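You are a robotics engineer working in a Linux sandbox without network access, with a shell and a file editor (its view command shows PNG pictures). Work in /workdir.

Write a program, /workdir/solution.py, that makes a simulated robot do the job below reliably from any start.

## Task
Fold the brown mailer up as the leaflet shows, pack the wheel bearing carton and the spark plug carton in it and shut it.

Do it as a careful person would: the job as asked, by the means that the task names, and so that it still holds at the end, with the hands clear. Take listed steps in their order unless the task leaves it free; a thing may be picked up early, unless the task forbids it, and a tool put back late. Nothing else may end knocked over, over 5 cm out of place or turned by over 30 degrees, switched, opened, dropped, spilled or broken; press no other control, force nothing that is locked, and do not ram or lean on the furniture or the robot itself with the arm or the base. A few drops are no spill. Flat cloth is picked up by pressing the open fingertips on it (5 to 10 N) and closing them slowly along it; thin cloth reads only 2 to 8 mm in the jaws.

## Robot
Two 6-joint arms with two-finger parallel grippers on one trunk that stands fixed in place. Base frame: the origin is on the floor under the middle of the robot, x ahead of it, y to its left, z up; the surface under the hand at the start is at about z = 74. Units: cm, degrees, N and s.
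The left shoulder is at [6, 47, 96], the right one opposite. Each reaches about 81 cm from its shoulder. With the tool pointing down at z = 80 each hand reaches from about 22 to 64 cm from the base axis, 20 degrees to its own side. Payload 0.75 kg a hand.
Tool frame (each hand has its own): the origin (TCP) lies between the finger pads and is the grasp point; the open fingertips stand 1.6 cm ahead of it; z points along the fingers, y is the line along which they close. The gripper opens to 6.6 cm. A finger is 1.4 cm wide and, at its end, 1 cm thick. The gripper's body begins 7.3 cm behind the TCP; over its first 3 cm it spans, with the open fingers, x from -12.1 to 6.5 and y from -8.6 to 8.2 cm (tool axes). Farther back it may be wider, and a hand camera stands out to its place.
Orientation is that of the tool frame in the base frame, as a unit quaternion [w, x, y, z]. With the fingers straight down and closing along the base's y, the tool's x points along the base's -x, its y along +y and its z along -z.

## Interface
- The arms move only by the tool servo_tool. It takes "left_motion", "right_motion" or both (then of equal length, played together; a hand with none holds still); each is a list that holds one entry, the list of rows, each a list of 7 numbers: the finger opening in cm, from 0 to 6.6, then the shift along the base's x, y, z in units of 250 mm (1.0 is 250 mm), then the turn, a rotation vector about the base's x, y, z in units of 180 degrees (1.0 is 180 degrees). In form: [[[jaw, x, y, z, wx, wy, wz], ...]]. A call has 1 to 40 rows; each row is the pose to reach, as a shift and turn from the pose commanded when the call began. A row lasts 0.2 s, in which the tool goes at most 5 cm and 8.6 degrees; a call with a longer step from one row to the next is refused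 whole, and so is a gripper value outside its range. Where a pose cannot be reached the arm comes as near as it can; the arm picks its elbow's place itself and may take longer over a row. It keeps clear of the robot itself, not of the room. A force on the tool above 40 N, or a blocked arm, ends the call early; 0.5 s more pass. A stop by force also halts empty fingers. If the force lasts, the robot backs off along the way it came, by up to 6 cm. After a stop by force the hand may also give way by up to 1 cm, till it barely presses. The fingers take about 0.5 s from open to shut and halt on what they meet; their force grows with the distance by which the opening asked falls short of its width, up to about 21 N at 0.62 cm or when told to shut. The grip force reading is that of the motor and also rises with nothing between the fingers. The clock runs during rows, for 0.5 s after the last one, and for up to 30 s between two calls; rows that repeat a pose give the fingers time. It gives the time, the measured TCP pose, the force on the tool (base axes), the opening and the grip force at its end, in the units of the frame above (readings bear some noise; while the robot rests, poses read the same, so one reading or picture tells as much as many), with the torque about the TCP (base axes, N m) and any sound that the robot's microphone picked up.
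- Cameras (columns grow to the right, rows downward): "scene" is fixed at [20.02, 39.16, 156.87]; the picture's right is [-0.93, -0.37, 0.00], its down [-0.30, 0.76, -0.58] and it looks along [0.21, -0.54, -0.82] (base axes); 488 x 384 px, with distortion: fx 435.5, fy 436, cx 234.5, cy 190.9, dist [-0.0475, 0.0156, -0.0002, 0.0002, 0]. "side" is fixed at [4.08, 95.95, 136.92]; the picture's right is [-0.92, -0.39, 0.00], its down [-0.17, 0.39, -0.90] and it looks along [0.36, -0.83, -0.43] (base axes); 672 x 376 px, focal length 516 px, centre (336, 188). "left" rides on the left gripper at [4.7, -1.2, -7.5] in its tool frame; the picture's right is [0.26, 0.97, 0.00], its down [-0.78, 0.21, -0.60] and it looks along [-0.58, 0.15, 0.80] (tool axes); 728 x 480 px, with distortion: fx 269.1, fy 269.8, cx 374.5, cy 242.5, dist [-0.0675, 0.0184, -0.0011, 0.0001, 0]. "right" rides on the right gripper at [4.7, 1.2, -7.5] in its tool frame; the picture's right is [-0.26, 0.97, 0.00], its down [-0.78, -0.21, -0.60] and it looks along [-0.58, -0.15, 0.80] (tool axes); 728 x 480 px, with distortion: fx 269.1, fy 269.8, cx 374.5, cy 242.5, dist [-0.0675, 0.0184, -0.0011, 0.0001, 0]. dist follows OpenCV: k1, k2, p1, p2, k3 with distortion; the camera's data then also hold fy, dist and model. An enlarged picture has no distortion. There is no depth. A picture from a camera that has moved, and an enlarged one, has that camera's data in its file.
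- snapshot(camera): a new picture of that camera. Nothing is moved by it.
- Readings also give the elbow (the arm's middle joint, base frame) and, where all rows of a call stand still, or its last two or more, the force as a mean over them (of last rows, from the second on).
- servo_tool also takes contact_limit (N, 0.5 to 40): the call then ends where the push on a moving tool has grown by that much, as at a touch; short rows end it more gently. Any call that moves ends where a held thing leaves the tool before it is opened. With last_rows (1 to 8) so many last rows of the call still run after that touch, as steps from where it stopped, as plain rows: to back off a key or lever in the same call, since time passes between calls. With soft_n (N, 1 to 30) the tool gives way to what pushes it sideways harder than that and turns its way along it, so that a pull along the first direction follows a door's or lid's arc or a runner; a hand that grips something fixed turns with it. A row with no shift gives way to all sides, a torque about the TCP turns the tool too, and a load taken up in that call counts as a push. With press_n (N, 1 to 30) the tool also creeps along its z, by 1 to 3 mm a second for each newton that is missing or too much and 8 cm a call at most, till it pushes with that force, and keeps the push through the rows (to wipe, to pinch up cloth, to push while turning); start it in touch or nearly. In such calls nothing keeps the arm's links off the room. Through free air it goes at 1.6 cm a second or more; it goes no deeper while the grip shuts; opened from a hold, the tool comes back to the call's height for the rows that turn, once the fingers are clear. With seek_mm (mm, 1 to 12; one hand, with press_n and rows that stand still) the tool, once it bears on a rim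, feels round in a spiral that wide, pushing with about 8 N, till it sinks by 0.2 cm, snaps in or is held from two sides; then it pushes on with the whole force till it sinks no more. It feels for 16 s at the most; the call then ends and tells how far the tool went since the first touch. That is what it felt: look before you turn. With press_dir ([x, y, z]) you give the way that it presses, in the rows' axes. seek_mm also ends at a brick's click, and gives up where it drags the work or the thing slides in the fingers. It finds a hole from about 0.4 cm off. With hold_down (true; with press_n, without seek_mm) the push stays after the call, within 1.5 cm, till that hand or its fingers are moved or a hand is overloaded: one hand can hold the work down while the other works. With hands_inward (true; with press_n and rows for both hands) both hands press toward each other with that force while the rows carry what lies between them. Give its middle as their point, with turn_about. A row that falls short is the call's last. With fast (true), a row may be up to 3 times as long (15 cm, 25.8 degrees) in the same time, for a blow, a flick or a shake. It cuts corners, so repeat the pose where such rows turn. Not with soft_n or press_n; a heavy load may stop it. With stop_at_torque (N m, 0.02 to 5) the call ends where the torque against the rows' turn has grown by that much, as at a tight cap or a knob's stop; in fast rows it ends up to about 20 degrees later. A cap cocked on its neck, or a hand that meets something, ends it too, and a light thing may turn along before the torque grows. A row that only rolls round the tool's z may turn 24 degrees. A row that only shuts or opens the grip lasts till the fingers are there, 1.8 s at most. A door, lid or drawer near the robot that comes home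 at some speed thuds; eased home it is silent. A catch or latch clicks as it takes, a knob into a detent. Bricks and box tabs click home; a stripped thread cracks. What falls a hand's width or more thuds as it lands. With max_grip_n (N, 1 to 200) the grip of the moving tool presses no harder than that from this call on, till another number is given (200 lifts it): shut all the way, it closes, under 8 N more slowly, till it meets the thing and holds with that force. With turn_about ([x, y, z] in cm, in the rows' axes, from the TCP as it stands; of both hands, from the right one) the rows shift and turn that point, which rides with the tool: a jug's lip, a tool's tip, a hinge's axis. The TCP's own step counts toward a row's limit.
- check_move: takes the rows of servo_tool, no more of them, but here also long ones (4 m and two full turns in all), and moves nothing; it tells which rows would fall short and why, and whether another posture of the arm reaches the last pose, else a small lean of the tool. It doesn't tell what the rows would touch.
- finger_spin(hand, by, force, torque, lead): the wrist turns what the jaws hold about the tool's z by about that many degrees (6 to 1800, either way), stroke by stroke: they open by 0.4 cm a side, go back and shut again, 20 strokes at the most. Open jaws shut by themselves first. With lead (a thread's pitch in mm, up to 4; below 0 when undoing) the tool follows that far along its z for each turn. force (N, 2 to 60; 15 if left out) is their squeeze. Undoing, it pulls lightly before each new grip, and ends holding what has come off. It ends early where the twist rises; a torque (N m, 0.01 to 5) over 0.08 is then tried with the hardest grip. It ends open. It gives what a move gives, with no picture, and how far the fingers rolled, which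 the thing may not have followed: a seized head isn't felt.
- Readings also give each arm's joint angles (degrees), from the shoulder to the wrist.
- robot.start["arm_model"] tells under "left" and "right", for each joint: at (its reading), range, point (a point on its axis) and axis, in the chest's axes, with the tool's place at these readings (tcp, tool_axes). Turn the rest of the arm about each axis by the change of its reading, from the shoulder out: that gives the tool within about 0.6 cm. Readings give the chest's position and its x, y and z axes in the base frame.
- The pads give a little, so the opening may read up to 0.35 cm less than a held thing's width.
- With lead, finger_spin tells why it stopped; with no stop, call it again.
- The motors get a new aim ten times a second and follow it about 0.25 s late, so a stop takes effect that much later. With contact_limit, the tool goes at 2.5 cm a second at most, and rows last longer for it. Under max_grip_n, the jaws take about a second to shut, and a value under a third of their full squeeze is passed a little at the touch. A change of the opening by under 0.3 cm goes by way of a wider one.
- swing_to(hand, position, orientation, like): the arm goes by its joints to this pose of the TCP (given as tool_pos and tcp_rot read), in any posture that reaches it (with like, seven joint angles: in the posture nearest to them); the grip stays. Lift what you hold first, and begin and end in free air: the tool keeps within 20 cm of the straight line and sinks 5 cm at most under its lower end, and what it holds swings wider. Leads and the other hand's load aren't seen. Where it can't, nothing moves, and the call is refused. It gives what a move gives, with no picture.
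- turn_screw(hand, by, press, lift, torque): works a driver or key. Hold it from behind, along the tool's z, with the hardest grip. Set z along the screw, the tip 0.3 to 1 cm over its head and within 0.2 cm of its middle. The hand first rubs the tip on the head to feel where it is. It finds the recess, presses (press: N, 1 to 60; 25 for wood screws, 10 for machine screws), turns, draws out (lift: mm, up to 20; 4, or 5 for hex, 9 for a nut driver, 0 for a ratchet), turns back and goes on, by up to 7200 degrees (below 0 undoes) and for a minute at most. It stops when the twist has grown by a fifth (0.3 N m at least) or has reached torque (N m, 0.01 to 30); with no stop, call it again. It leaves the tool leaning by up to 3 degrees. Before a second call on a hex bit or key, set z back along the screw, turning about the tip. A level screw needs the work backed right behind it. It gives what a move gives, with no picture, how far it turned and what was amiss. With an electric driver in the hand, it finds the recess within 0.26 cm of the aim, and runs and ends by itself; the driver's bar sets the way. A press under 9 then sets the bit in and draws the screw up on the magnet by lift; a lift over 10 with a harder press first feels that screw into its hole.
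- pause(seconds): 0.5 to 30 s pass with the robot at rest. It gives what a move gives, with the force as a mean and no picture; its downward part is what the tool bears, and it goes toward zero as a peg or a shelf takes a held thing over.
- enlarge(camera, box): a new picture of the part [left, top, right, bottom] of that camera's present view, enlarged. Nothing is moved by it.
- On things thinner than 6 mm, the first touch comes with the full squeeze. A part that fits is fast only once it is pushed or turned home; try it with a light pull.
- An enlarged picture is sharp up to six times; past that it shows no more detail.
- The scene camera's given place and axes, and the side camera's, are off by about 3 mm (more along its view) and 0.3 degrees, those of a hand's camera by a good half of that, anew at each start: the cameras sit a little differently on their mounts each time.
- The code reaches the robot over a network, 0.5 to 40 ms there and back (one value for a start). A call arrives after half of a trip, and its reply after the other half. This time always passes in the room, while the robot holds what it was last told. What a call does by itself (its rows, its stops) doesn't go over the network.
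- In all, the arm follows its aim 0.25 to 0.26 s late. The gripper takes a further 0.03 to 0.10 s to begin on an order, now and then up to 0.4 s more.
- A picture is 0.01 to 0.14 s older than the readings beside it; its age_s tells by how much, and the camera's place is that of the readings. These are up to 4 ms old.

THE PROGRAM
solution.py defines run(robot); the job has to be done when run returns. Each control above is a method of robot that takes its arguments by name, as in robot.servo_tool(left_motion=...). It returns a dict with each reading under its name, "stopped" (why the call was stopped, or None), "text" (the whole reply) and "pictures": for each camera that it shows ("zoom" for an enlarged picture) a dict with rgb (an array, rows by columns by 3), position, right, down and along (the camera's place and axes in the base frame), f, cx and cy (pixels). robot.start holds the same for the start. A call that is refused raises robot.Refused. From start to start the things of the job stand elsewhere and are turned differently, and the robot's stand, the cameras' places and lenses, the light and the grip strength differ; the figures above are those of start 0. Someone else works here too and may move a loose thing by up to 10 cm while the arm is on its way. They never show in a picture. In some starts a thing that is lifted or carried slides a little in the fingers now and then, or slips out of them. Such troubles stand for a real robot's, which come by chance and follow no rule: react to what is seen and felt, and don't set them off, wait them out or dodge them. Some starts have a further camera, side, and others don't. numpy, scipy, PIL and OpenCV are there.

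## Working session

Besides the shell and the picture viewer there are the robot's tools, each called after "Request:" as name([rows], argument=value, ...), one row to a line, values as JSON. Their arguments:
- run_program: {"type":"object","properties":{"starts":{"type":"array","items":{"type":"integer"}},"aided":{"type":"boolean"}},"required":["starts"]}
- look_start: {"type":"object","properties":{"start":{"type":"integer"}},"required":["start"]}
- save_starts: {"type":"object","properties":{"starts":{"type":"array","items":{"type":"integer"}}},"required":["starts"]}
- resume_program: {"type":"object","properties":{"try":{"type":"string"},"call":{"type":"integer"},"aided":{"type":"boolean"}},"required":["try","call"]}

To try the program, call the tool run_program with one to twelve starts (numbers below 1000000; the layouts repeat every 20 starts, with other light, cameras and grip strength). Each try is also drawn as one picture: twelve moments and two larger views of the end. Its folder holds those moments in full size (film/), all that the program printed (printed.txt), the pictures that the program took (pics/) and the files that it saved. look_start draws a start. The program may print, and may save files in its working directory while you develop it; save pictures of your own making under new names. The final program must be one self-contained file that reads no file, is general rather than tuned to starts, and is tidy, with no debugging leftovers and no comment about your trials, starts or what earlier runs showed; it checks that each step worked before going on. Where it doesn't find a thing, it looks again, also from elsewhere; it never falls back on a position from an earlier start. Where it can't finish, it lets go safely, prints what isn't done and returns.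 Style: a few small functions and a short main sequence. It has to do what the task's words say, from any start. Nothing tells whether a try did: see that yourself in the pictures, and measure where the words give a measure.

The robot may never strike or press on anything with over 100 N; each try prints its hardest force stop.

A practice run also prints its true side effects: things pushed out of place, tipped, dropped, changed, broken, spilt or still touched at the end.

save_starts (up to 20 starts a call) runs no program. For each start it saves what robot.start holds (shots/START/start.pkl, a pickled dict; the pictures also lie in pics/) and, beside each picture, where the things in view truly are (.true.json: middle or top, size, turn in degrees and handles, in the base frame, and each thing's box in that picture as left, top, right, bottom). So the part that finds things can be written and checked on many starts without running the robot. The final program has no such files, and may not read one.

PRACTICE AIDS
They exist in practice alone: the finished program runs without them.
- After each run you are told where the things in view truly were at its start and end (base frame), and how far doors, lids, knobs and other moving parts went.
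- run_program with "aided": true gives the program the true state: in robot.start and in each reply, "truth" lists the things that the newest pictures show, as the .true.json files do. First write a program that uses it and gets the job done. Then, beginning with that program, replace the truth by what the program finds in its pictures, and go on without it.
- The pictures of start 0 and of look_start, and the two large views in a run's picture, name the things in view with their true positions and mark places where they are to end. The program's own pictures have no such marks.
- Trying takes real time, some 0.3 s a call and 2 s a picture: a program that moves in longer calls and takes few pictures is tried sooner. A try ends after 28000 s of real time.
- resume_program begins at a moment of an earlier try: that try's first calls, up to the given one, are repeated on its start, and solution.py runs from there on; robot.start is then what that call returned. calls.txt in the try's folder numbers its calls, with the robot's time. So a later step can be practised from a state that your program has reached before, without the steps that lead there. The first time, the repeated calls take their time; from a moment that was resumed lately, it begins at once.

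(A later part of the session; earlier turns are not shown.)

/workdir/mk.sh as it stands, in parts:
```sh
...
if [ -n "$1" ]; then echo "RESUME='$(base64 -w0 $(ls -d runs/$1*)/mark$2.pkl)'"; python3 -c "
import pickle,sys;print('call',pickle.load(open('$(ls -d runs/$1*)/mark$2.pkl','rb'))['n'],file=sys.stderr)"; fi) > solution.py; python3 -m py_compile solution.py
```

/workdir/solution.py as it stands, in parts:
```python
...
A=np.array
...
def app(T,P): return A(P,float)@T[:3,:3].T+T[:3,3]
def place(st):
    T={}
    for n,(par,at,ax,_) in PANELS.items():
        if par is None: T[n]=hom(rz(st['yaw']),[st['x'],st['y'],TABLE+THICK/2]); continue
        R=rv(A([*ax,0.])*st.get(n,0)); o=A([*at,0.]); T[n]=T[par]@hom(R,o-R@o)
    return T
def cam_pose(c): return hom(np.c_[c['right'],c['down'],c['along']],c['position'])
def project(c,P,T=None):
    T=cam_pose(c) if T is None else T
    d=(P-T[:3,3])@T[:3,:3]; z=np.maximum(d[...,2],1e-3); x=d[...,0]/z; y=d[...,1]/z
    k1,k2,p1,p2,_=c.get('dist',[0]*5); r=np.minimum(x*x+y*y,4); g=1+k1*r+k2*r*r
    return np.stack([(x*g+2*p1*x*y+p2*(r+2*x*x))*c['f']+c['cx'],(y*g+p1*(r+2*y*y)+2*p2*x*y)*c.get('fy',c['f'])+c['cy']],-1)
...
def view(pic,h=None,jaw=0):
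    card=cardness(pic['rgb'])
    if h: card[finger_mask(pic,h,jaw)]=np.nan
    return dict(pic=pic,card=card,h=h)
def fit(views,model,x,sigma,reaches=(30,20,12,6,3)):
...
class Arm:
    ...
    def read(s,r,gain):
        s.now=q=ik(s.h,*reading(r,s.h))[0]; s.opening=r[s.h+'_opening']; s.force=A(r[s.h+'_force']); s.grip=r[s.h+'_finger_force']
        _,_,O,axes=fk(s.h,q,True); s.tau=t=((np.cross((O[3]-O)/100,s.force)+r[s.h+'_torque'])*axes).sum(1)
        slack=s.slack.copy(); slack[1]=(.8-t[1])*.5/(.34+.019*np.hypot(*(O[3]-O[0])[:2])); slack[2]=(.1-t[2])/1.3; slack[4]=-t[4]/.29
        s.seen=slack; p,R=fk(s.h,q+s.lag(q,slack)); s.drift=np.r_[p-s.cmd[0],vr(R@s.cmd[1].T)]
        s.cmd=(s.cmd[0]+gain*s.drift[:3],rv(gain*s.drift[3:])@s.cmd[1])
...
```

View /workdir/pics/m.png

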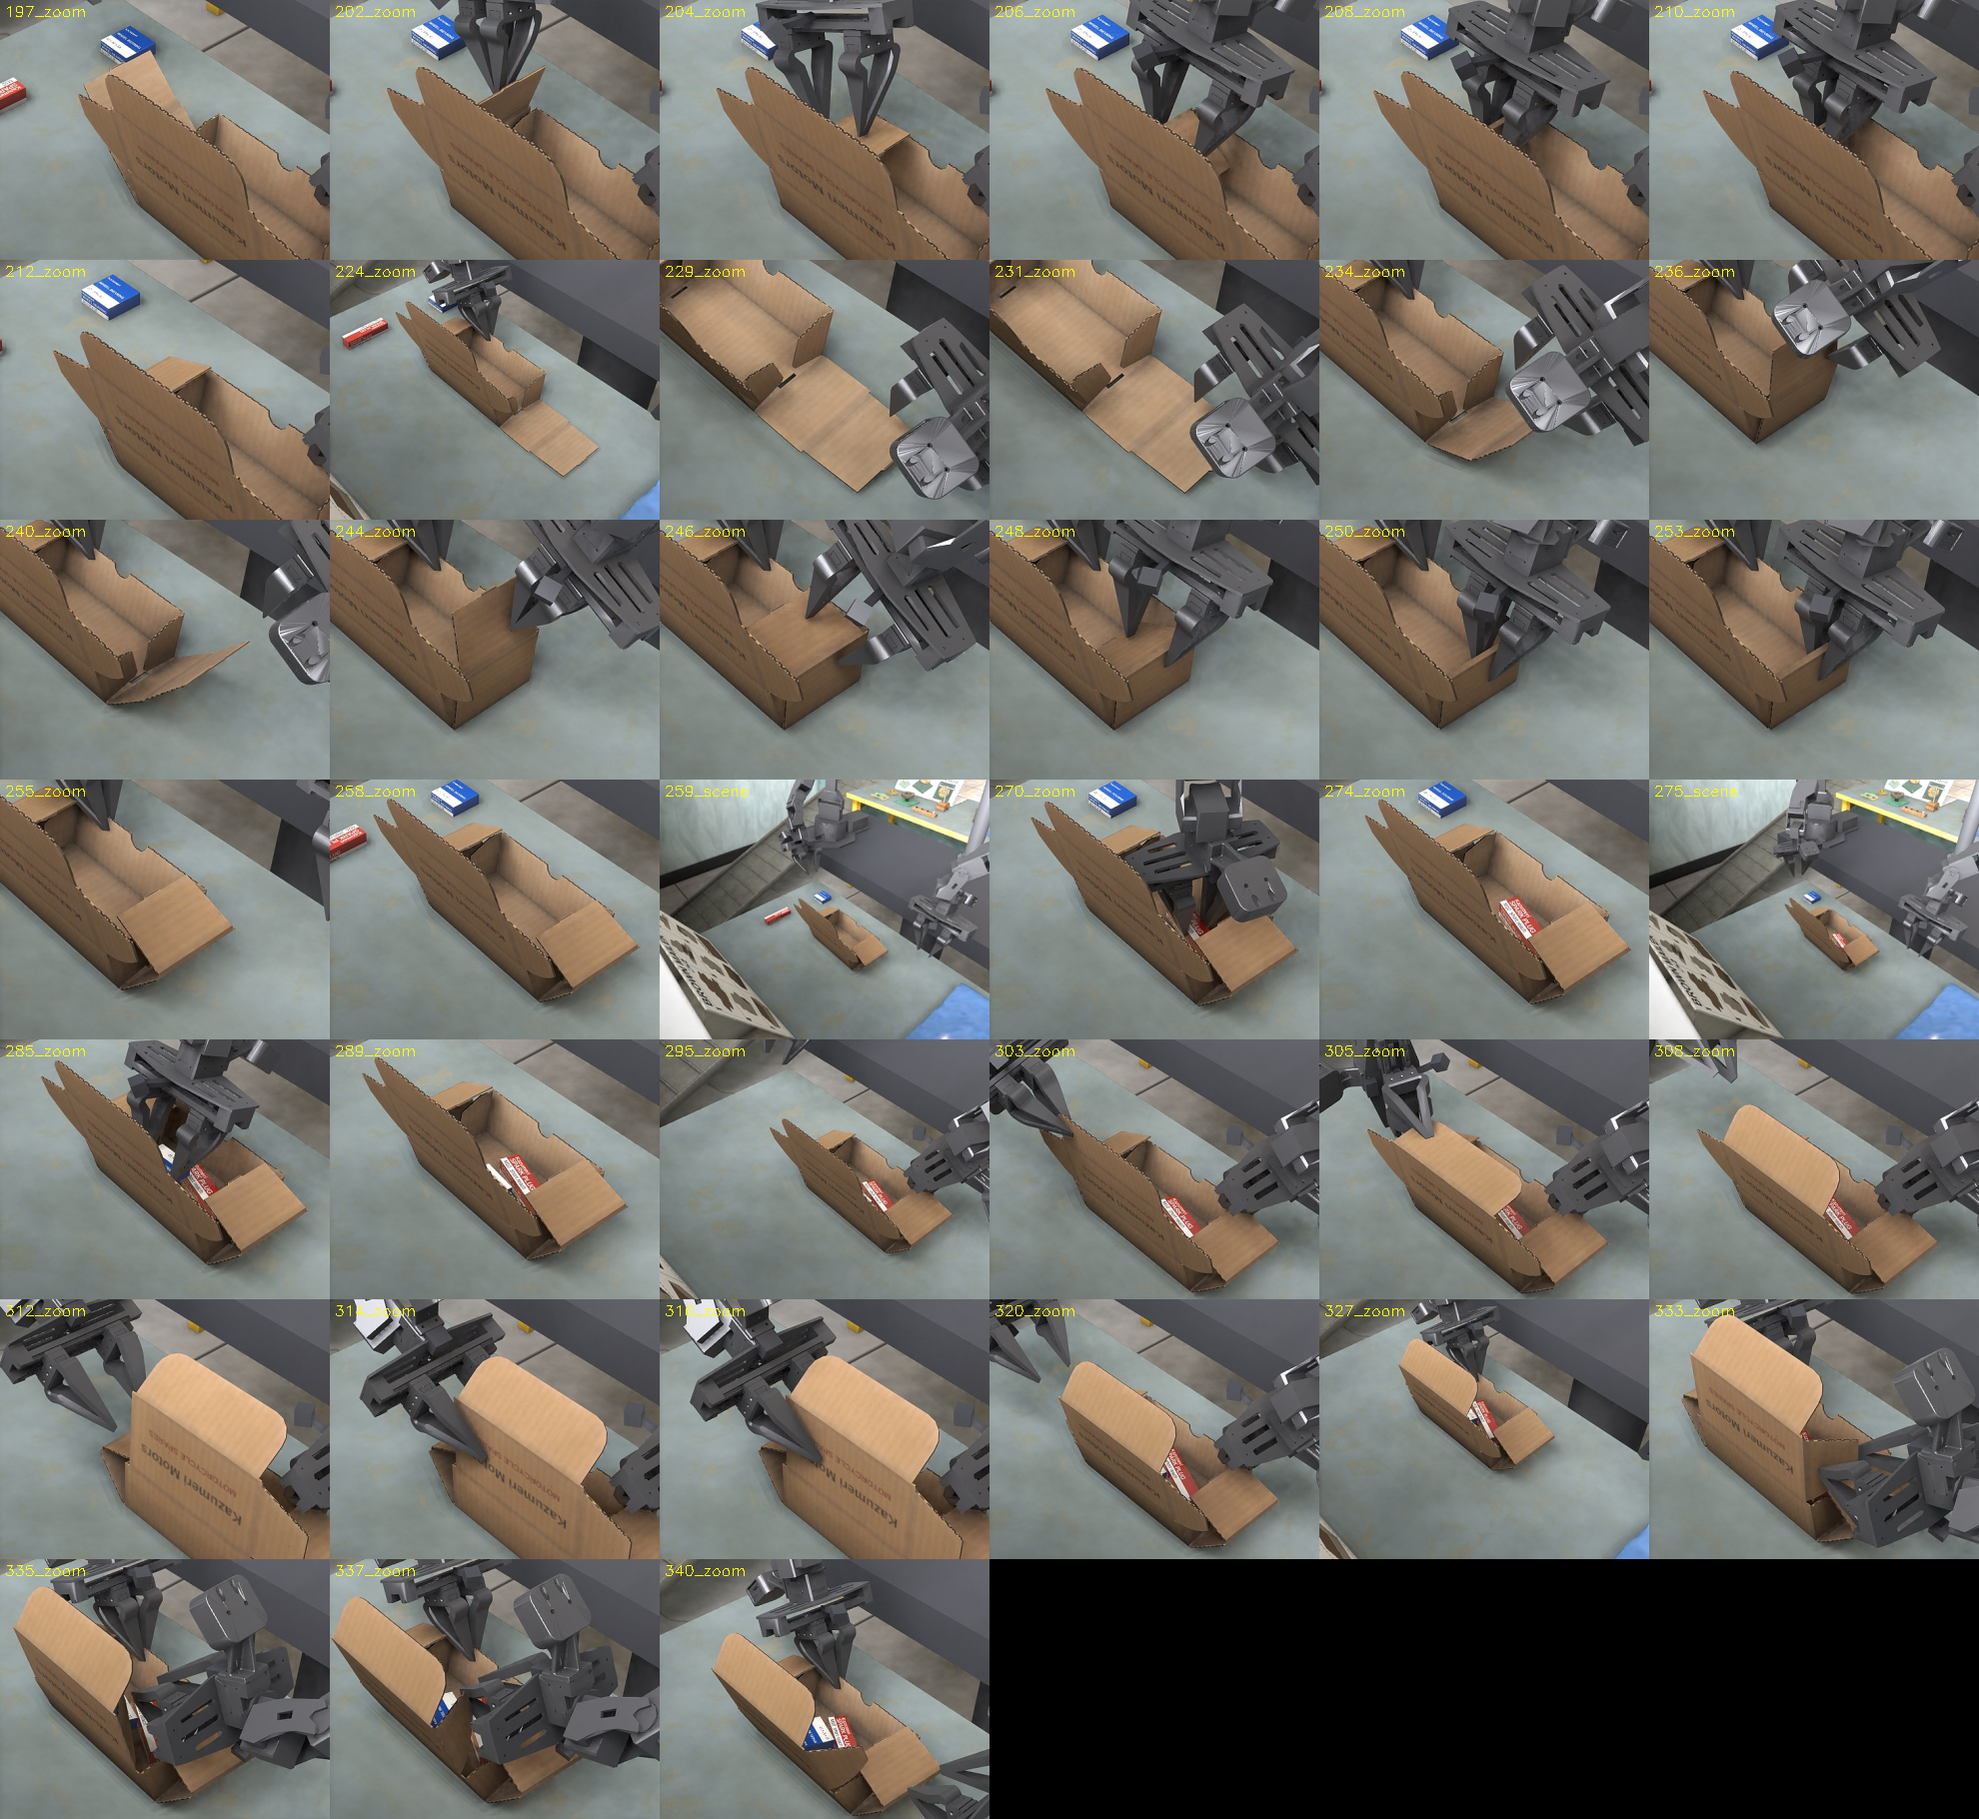

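```bash
cd /workdir && cat > t.py <<'E'
exec(open('solution.py').read())
def load(f):
    c=json.load(open(f+'.json')); c={k:A(v) if isinstance(v,list) else v for k,v in c.items()}; c['rgb']=cv2.imread(f+'.png')[...,::-1].copy(); return c
ims=[]
for f in ('207','219'):
    c=load('runs/037_start18/pics/%s_zoom'%f)
    st0=dict(x=36.9,y=.2,yaw=-91.8)
    x,info=fit([view(c)],lambda x:(dict(x=x[0],y=x[1],yaw=x[2]),[cam_pose(c)]),[36.9,.2,-91.8],A([1,1,2.]),(12,6,3)); print(x,info,c['rgb'].shape)
    T=place(dict(x=x[0],y=x[1],yaw=x[2]))['base']; S=110
    U,V=np.meshgrid(np.arange(6,22,1/S),np.arange(-2.5,2.5,1/S)); px=project(c,app(T,np.stack([U,V,U*0+.08],-1))).astype('f')
    im=cv2.remap(c['rgb'][...,::-1],px[...,0],px[...,1],cv2.INTER_CUBIC)
    for u in np.arange(6,22,.5): cv2.line(im,(int((u-6)*S),0),(int((u-6)*S),60),(0,0,255)); cv2.putText(im,'%.1f'%u,(int((u-6)*S),80),0,.4,(0,0,255))
    ims.append(im)
cv2.imwrite('pics/m.png',np.vstack(ims))
E
python3 t.py
```

```text
[ 37.84   1.09 -91.72] {'n': 127, 'inl': 72, 'rms': np.float64(0.7542536415708322), 'sd': array([0.07, 0.04, 0.24])} (385, 488, 3)
[ 37.94   1.08 -91.99] {'n': 106, 'inl': 78, 'rms': np.float64(0.6658577212197574), 'sd': array([0.06, 0.04, 0.25])} (385, 488, 3)
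```

View /workdir/pics/m.png

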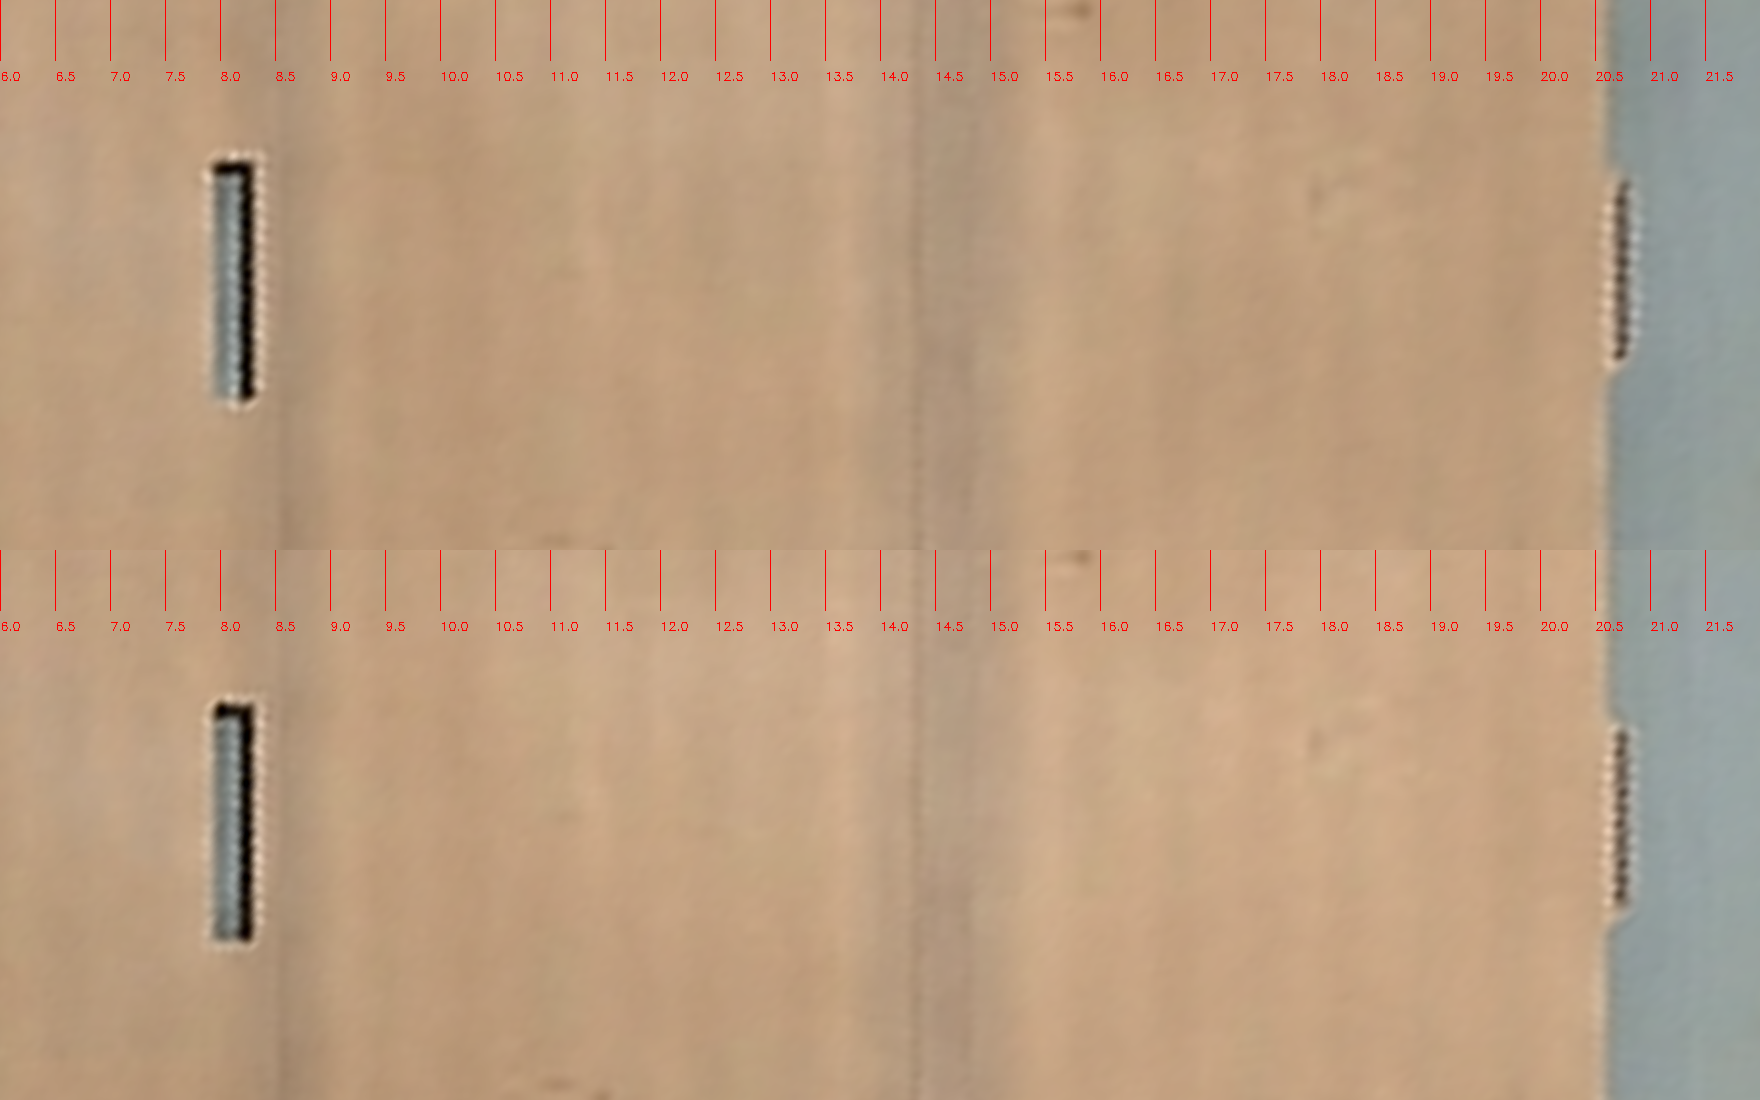

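```bash
cd /workdir && ls && wc -l dev/*.py && cat mk.sh && cat dev/base.py dev/mot.py
```

```text
__pycache__
calfit.pkl
d.sh
dev
dry.py
geo.py
mk.sh
mont.py
p.sh
pics
plot.py
q.sh
rect.py
runs
shots
solution.py
start0
t.py
top.py
top2.py
   13 dev/base.py
   35 dev/col.py
   15 dev/e1.py
   31 dev/e10.py
   29 dev/e11.py
   13 dev/e12.py
   22 dev/e13.py
   23 dev/e14.py
   22 dev/e15.py
   15 dev/e2.py
   11 dev/e3.py
   19 dev/e4.py
   17 dev/e5.py
   44 dev/e6.py
   17 dev/e7.py
   31 dev/e8.py
    9 dev/e9.py
   27 dev/kin.py
   93 dev/mot.py
   66 dev/old_base.py
  174 dev/steps.py
   12 dev/t1.py
  126 dev/vis.py
   15 dev/x.py
   54 dev/y.py
  933 total
#!/bin/bash
# [X=extra] mk.sh [run mark]
cd /workdir; (for f in base kin vis col mot x y steps $X; do cat dev/$f.py; done
if [ -n "$1" ]; then echo "RESUME='$(base64 -w0 $(ls -d runs/$1*)/mark$2.pkl)'"; python3 -c "
import pickle,sys;print('call',pickle.load(open('$(ls -d runs/$1*)/mark$2.pkl','rb'))['n'],file=sys.stderr)"; fi) > solution.py; python3 -m py_compile solution.py
import numpy as np, json, pickle, cv2
from scipy.spatial.transform import Rotation as Rot
np.set_printoptions(precision=2,suppress=True,linewidth=200)
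A=np.array
def unit(v):
    v=A(v,float); return v/np.linalg.norm(v)
def rv(v): return Rot.from_rotvec(v,degrees=True).as_matrix()
def vr(R): return Rot.from_matrix(R).as_rotvec(degrees=True)
def frame(z,y):
    z=unit(z); y=unit(A(y,float)-z*np.dot(y,z)); return np.c_[np.cross(y,z),y,z]
def framex(z,x):
    z=unit(z); x=unit(A(x,float)-z*np.dot(x,z)); return np.c_[x,np.cross(z,x),z]
DRY=False
TIP=1.6
def reading(r,h):
    w,x,y,z=r[h+'_tcp_rot']; return A(r[h+'_tool_pos']),Rot.from_quat([x,y,z,w]).as_matrix()
class Arm:
    def __init__(s,h,r):
        s.h=h; s.off=np.zeros(6); s.cam=np.zeros(6); s.cmd=reading(r,h); s.slack=np.zeros(6); s.free=True
        s.jaw=float(np.clip(r[h+'_opening'],0,6.6)); s.read(r,1); s.goal=s.pose(); s.q=s.now.copy()
    def lag(s,q,slack):
        r=np.hypot(*(fk(s.h,q,True)[2][3]-[6,47*SIDE[s.h],0])[:2])
        return A([.2,.34+.019*r,.42,.18,.3,.22])*slack-A([0,.06+.0305*r,.27,0,0,0])
    def read(s,r,gain):
        s.now=q=ik(s.h,*reading(r,s.h))[0]; s.opening=r[s.h+'_opening']; s.force=A(r[s.h+'_force']); s.grip=r[s.h+'_finger_force']
        _,_,O,axes=fk(s.h,q,True); s.tau=t=((np.cross((O[3]-O)/100,s.force)+r[s.h+'_torque'])*axes).sum(1)
        slack=s.slack.copy(); slack[1]=(.8-t[1])*.5/(.34+.019*np.hypot(*(O[3]-O[0])[:2])); slack[2]=(.1-t[2])/1.3; slack[4]=-t[4]/.29
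        s.seen=slack; p,R=fk(s.h,q+s.lag(q,slack)); s.drift=np.r_[p-s.cmd[0],vr(R@s.cmd[1].T)]
        s.cmd=(s.cmd[0]+gain*s.drift[:3],rv(gain*s.drift[3:])@s.cmd[1])
    def pose(s):
        p,R=fk(s.h,s.now+s.off); return p+TIP*R[:,2],R
    def camera(s):
        p,R=fk(s.h,s.now+s.off); return hom(R,p)@mount(s.h)@hom(rv(s.cam[3:]),s.cam[:3])
    def order(s,p,R,tense=False):
        q,D=ik(s.h,p-TIP*R[:,2],R); q=q-s.off
        if D>60.2 or q[4]>124 or q[4]<8 or abs(q[5])>172 or abs(q[3])>170 or q[1]>68: print('REACH',s.h,q,D)
        slack=np.clip(s.slack+(q-s.q)/.05,-1,1)
        if tense: return fk(s.h,s.q+s.lag(s.q,slack*.85+s.slack*.15))
        s.slack=slack; s.q=q
        return fk(s.h,q+s.lag(q,slack))
    def error(s):
        p,R=s.pose(); return np.r_[s.goal[0]-p,vr(s.goal[1]@R.T)]
class Bot:
    def __init__(s,robot):
        s.robot=robot; s.r=robot.start; s.arm={h:Arm(h,s.r) for h in SIDE}; s.cams=dict(robot.start['pictures']); s.truth={}; s.note(s.r)
    def note(s,r): s.truth.update({t['name']:t for t in r.get('truth',[])})
    def go(s,step=2.0,hold=0,turn=6.5,free=True,**kw):
        paths={}
        for h,a in s.arm.items():
            w=kw.pop(h,None)
            if w is None: continue
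            L=paths[h]=[(*a.goal,a.jaw)]
            for q in [w] if isinstance(w,tuple) else w:
                L.append(tuple(c if v is None else A(v,float) for v,c in zip((*q,None,None),L[-1])))
        n=max(map(len,paths.values())); rows={h:[] for h in paths}
        for L in paths.values(): L+=[L[-1]]*(n-len(L))
        for i in range(n-1):
            k=int(np.ceil(max(max(np.linalg.norm(L[i+1][0]-L[i][0])/step,np.linalg.norm(vr(L[i+1][1]@L[i][1].T))/turn,1e-3) for L in paths.values())))
            for h,L in paths.items():
                a,b=L[i],L[i+1]; d=vr(b[1]@a[1].T)
                rows[h]+=[(a[0]+t*(b[0]-a[0]),rv(d*t)@a[1],float(b[2])) for t in np.arange(1,k+1)/k]
        if 'check' in globals(): check(s,rows)
        if DRY:
            for h,L in rows.items(): a=s.arm[h]; a.goal=L[-1][:2]; a.jaw=a.opening=L[-1][2]; a.now=ik(h,a.goal[0]-TIP*a.goal[1][:,2],a.goal[1])[0]-a.off; s.r['t']+=(len(L)*.2+.5)/len(rows)
            return True
        cmds={h:[(*s.arm[h].cmd,0)]+([(*s.arm[h].order(*L[0][:2],True),L[0][2])] if step<1 else [])+[(*s.arm[h].order(p,R),j) for p,R,j in L+[L[-1]]*hold] for h,L in rows.items()}
        fine={h:[] for h in cmds}
        for i in range(len(cmds[h:=next(iter(cmds))])-1):
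            k=int(np.ceil(max(max(np.linalg.norm(L[i+1][0]-L[i][0])/4.9,np.linalg.norm(vr(L[i+1][1]@L[i][1].T))/8.4,1e-3) for L in cmds.values())))
            for h,L in cmds.items():
                a,b=L[i],L[i+1]; d=vr(b[1]@a[1].T)
                fine[h]+=[(a[0]+t*(b[0]-a[0]),rv(d*t)@a[1],b[2]) for t in np.arange(1,k+1)/k]
        for i in range(0,len(fine[h]),40):
            args={h+'_motion':[[[j,*((p-s.arm[h].cmd[0])/25).tolist(),*(vr(R@s.arm[h].cmd[1].T)/180).tolist()] for p,R,j in L[i:i+40]]] for h,L in fine.items()}
            s.r=s.robot.servo_tool(**args,**kw); s.note(s.r)
            if odd:=[l for l in s.r['text'].split('\n') if not l.startswith(('t:','left','right','chest','truth'))]: print('   TEXT',str(odd)[:300])
            short=[l for l in s.r['text'].split('\n') if 'short' in l]; bad=bool(s.r['stopped'] or short)
            for h,a in s.arm.items():
                if h in fine:
                    p,R,a.jaw=fine[h][i:i+40][-1]; a.cmd=(p,R); a.goal=rows[h][-1][:2]; a.free=free
                    if bad: a.slack*=0
                    a.read(s.r,1 if bad else .5*free)
                    if free or bad: a.q=a.now.copy()
                    if bad: a.goal=a.pose()
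                else: a.read(s.r,0)
            if bad: print('STOP',s.r['stopped'],short); return False
        return True
    def settle(s,*hs,tol=.1,n=3):
        for _ in range(n):
            todo={h:(None,) for h in hs if np.linalg.norm(s.arm[h].error()[:3])>tol}
            if todo: s.go(**todo)
    def show(s,tag,hs=('left','right')):
        o=tag+' t%.0f'%s.r['t']
        for h in hs:
            a=s.arm[h]; o+=f" |{h[0]} {a.pose()[0].round(1)} e{-a.error()[:3].round(2)} d{a.drift[:3].round(1)} F{a.force.round()} j{a.opening:.1f}"
        print(o)
    def zoom(s,cam,P,rad):
        c=s.cams[cam]; x,y=project(c,A(P,float)); r=rad/((P-c['position'])@c['along'])*c['f']; H,W=c['rgb'].shape[:2]
        x=np.clip(x,r*W/H,W-r*W/H); y=np.clip(y,r,H-r)
        r=s.robot.enlarge(camera=cam,box=[int(v) for v in [max(0,x-r*W/H),max(0,y-r),min(W,x+r*W/H),min(H,y+r)]]); s.note(r); return r['pictures']['zoom']
    def snap(s,cam):
        r=s.robot.snapshot(camera=cam); s.note(r); return r['pictures'][cam]
    def angles(s,*ns):
        st=true_state(s.truth); print('   ',{k:round(float(v),1) for k,v in st.items() if k in('x','y','yaw') or abs(v)>.5}); return st
def park(b,*hs): 
    b.go(**{h:(p:=A([28,34.*SIDE[h],100]),aim(h,p,(0,0))) for h in hs},step=4.5)
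```

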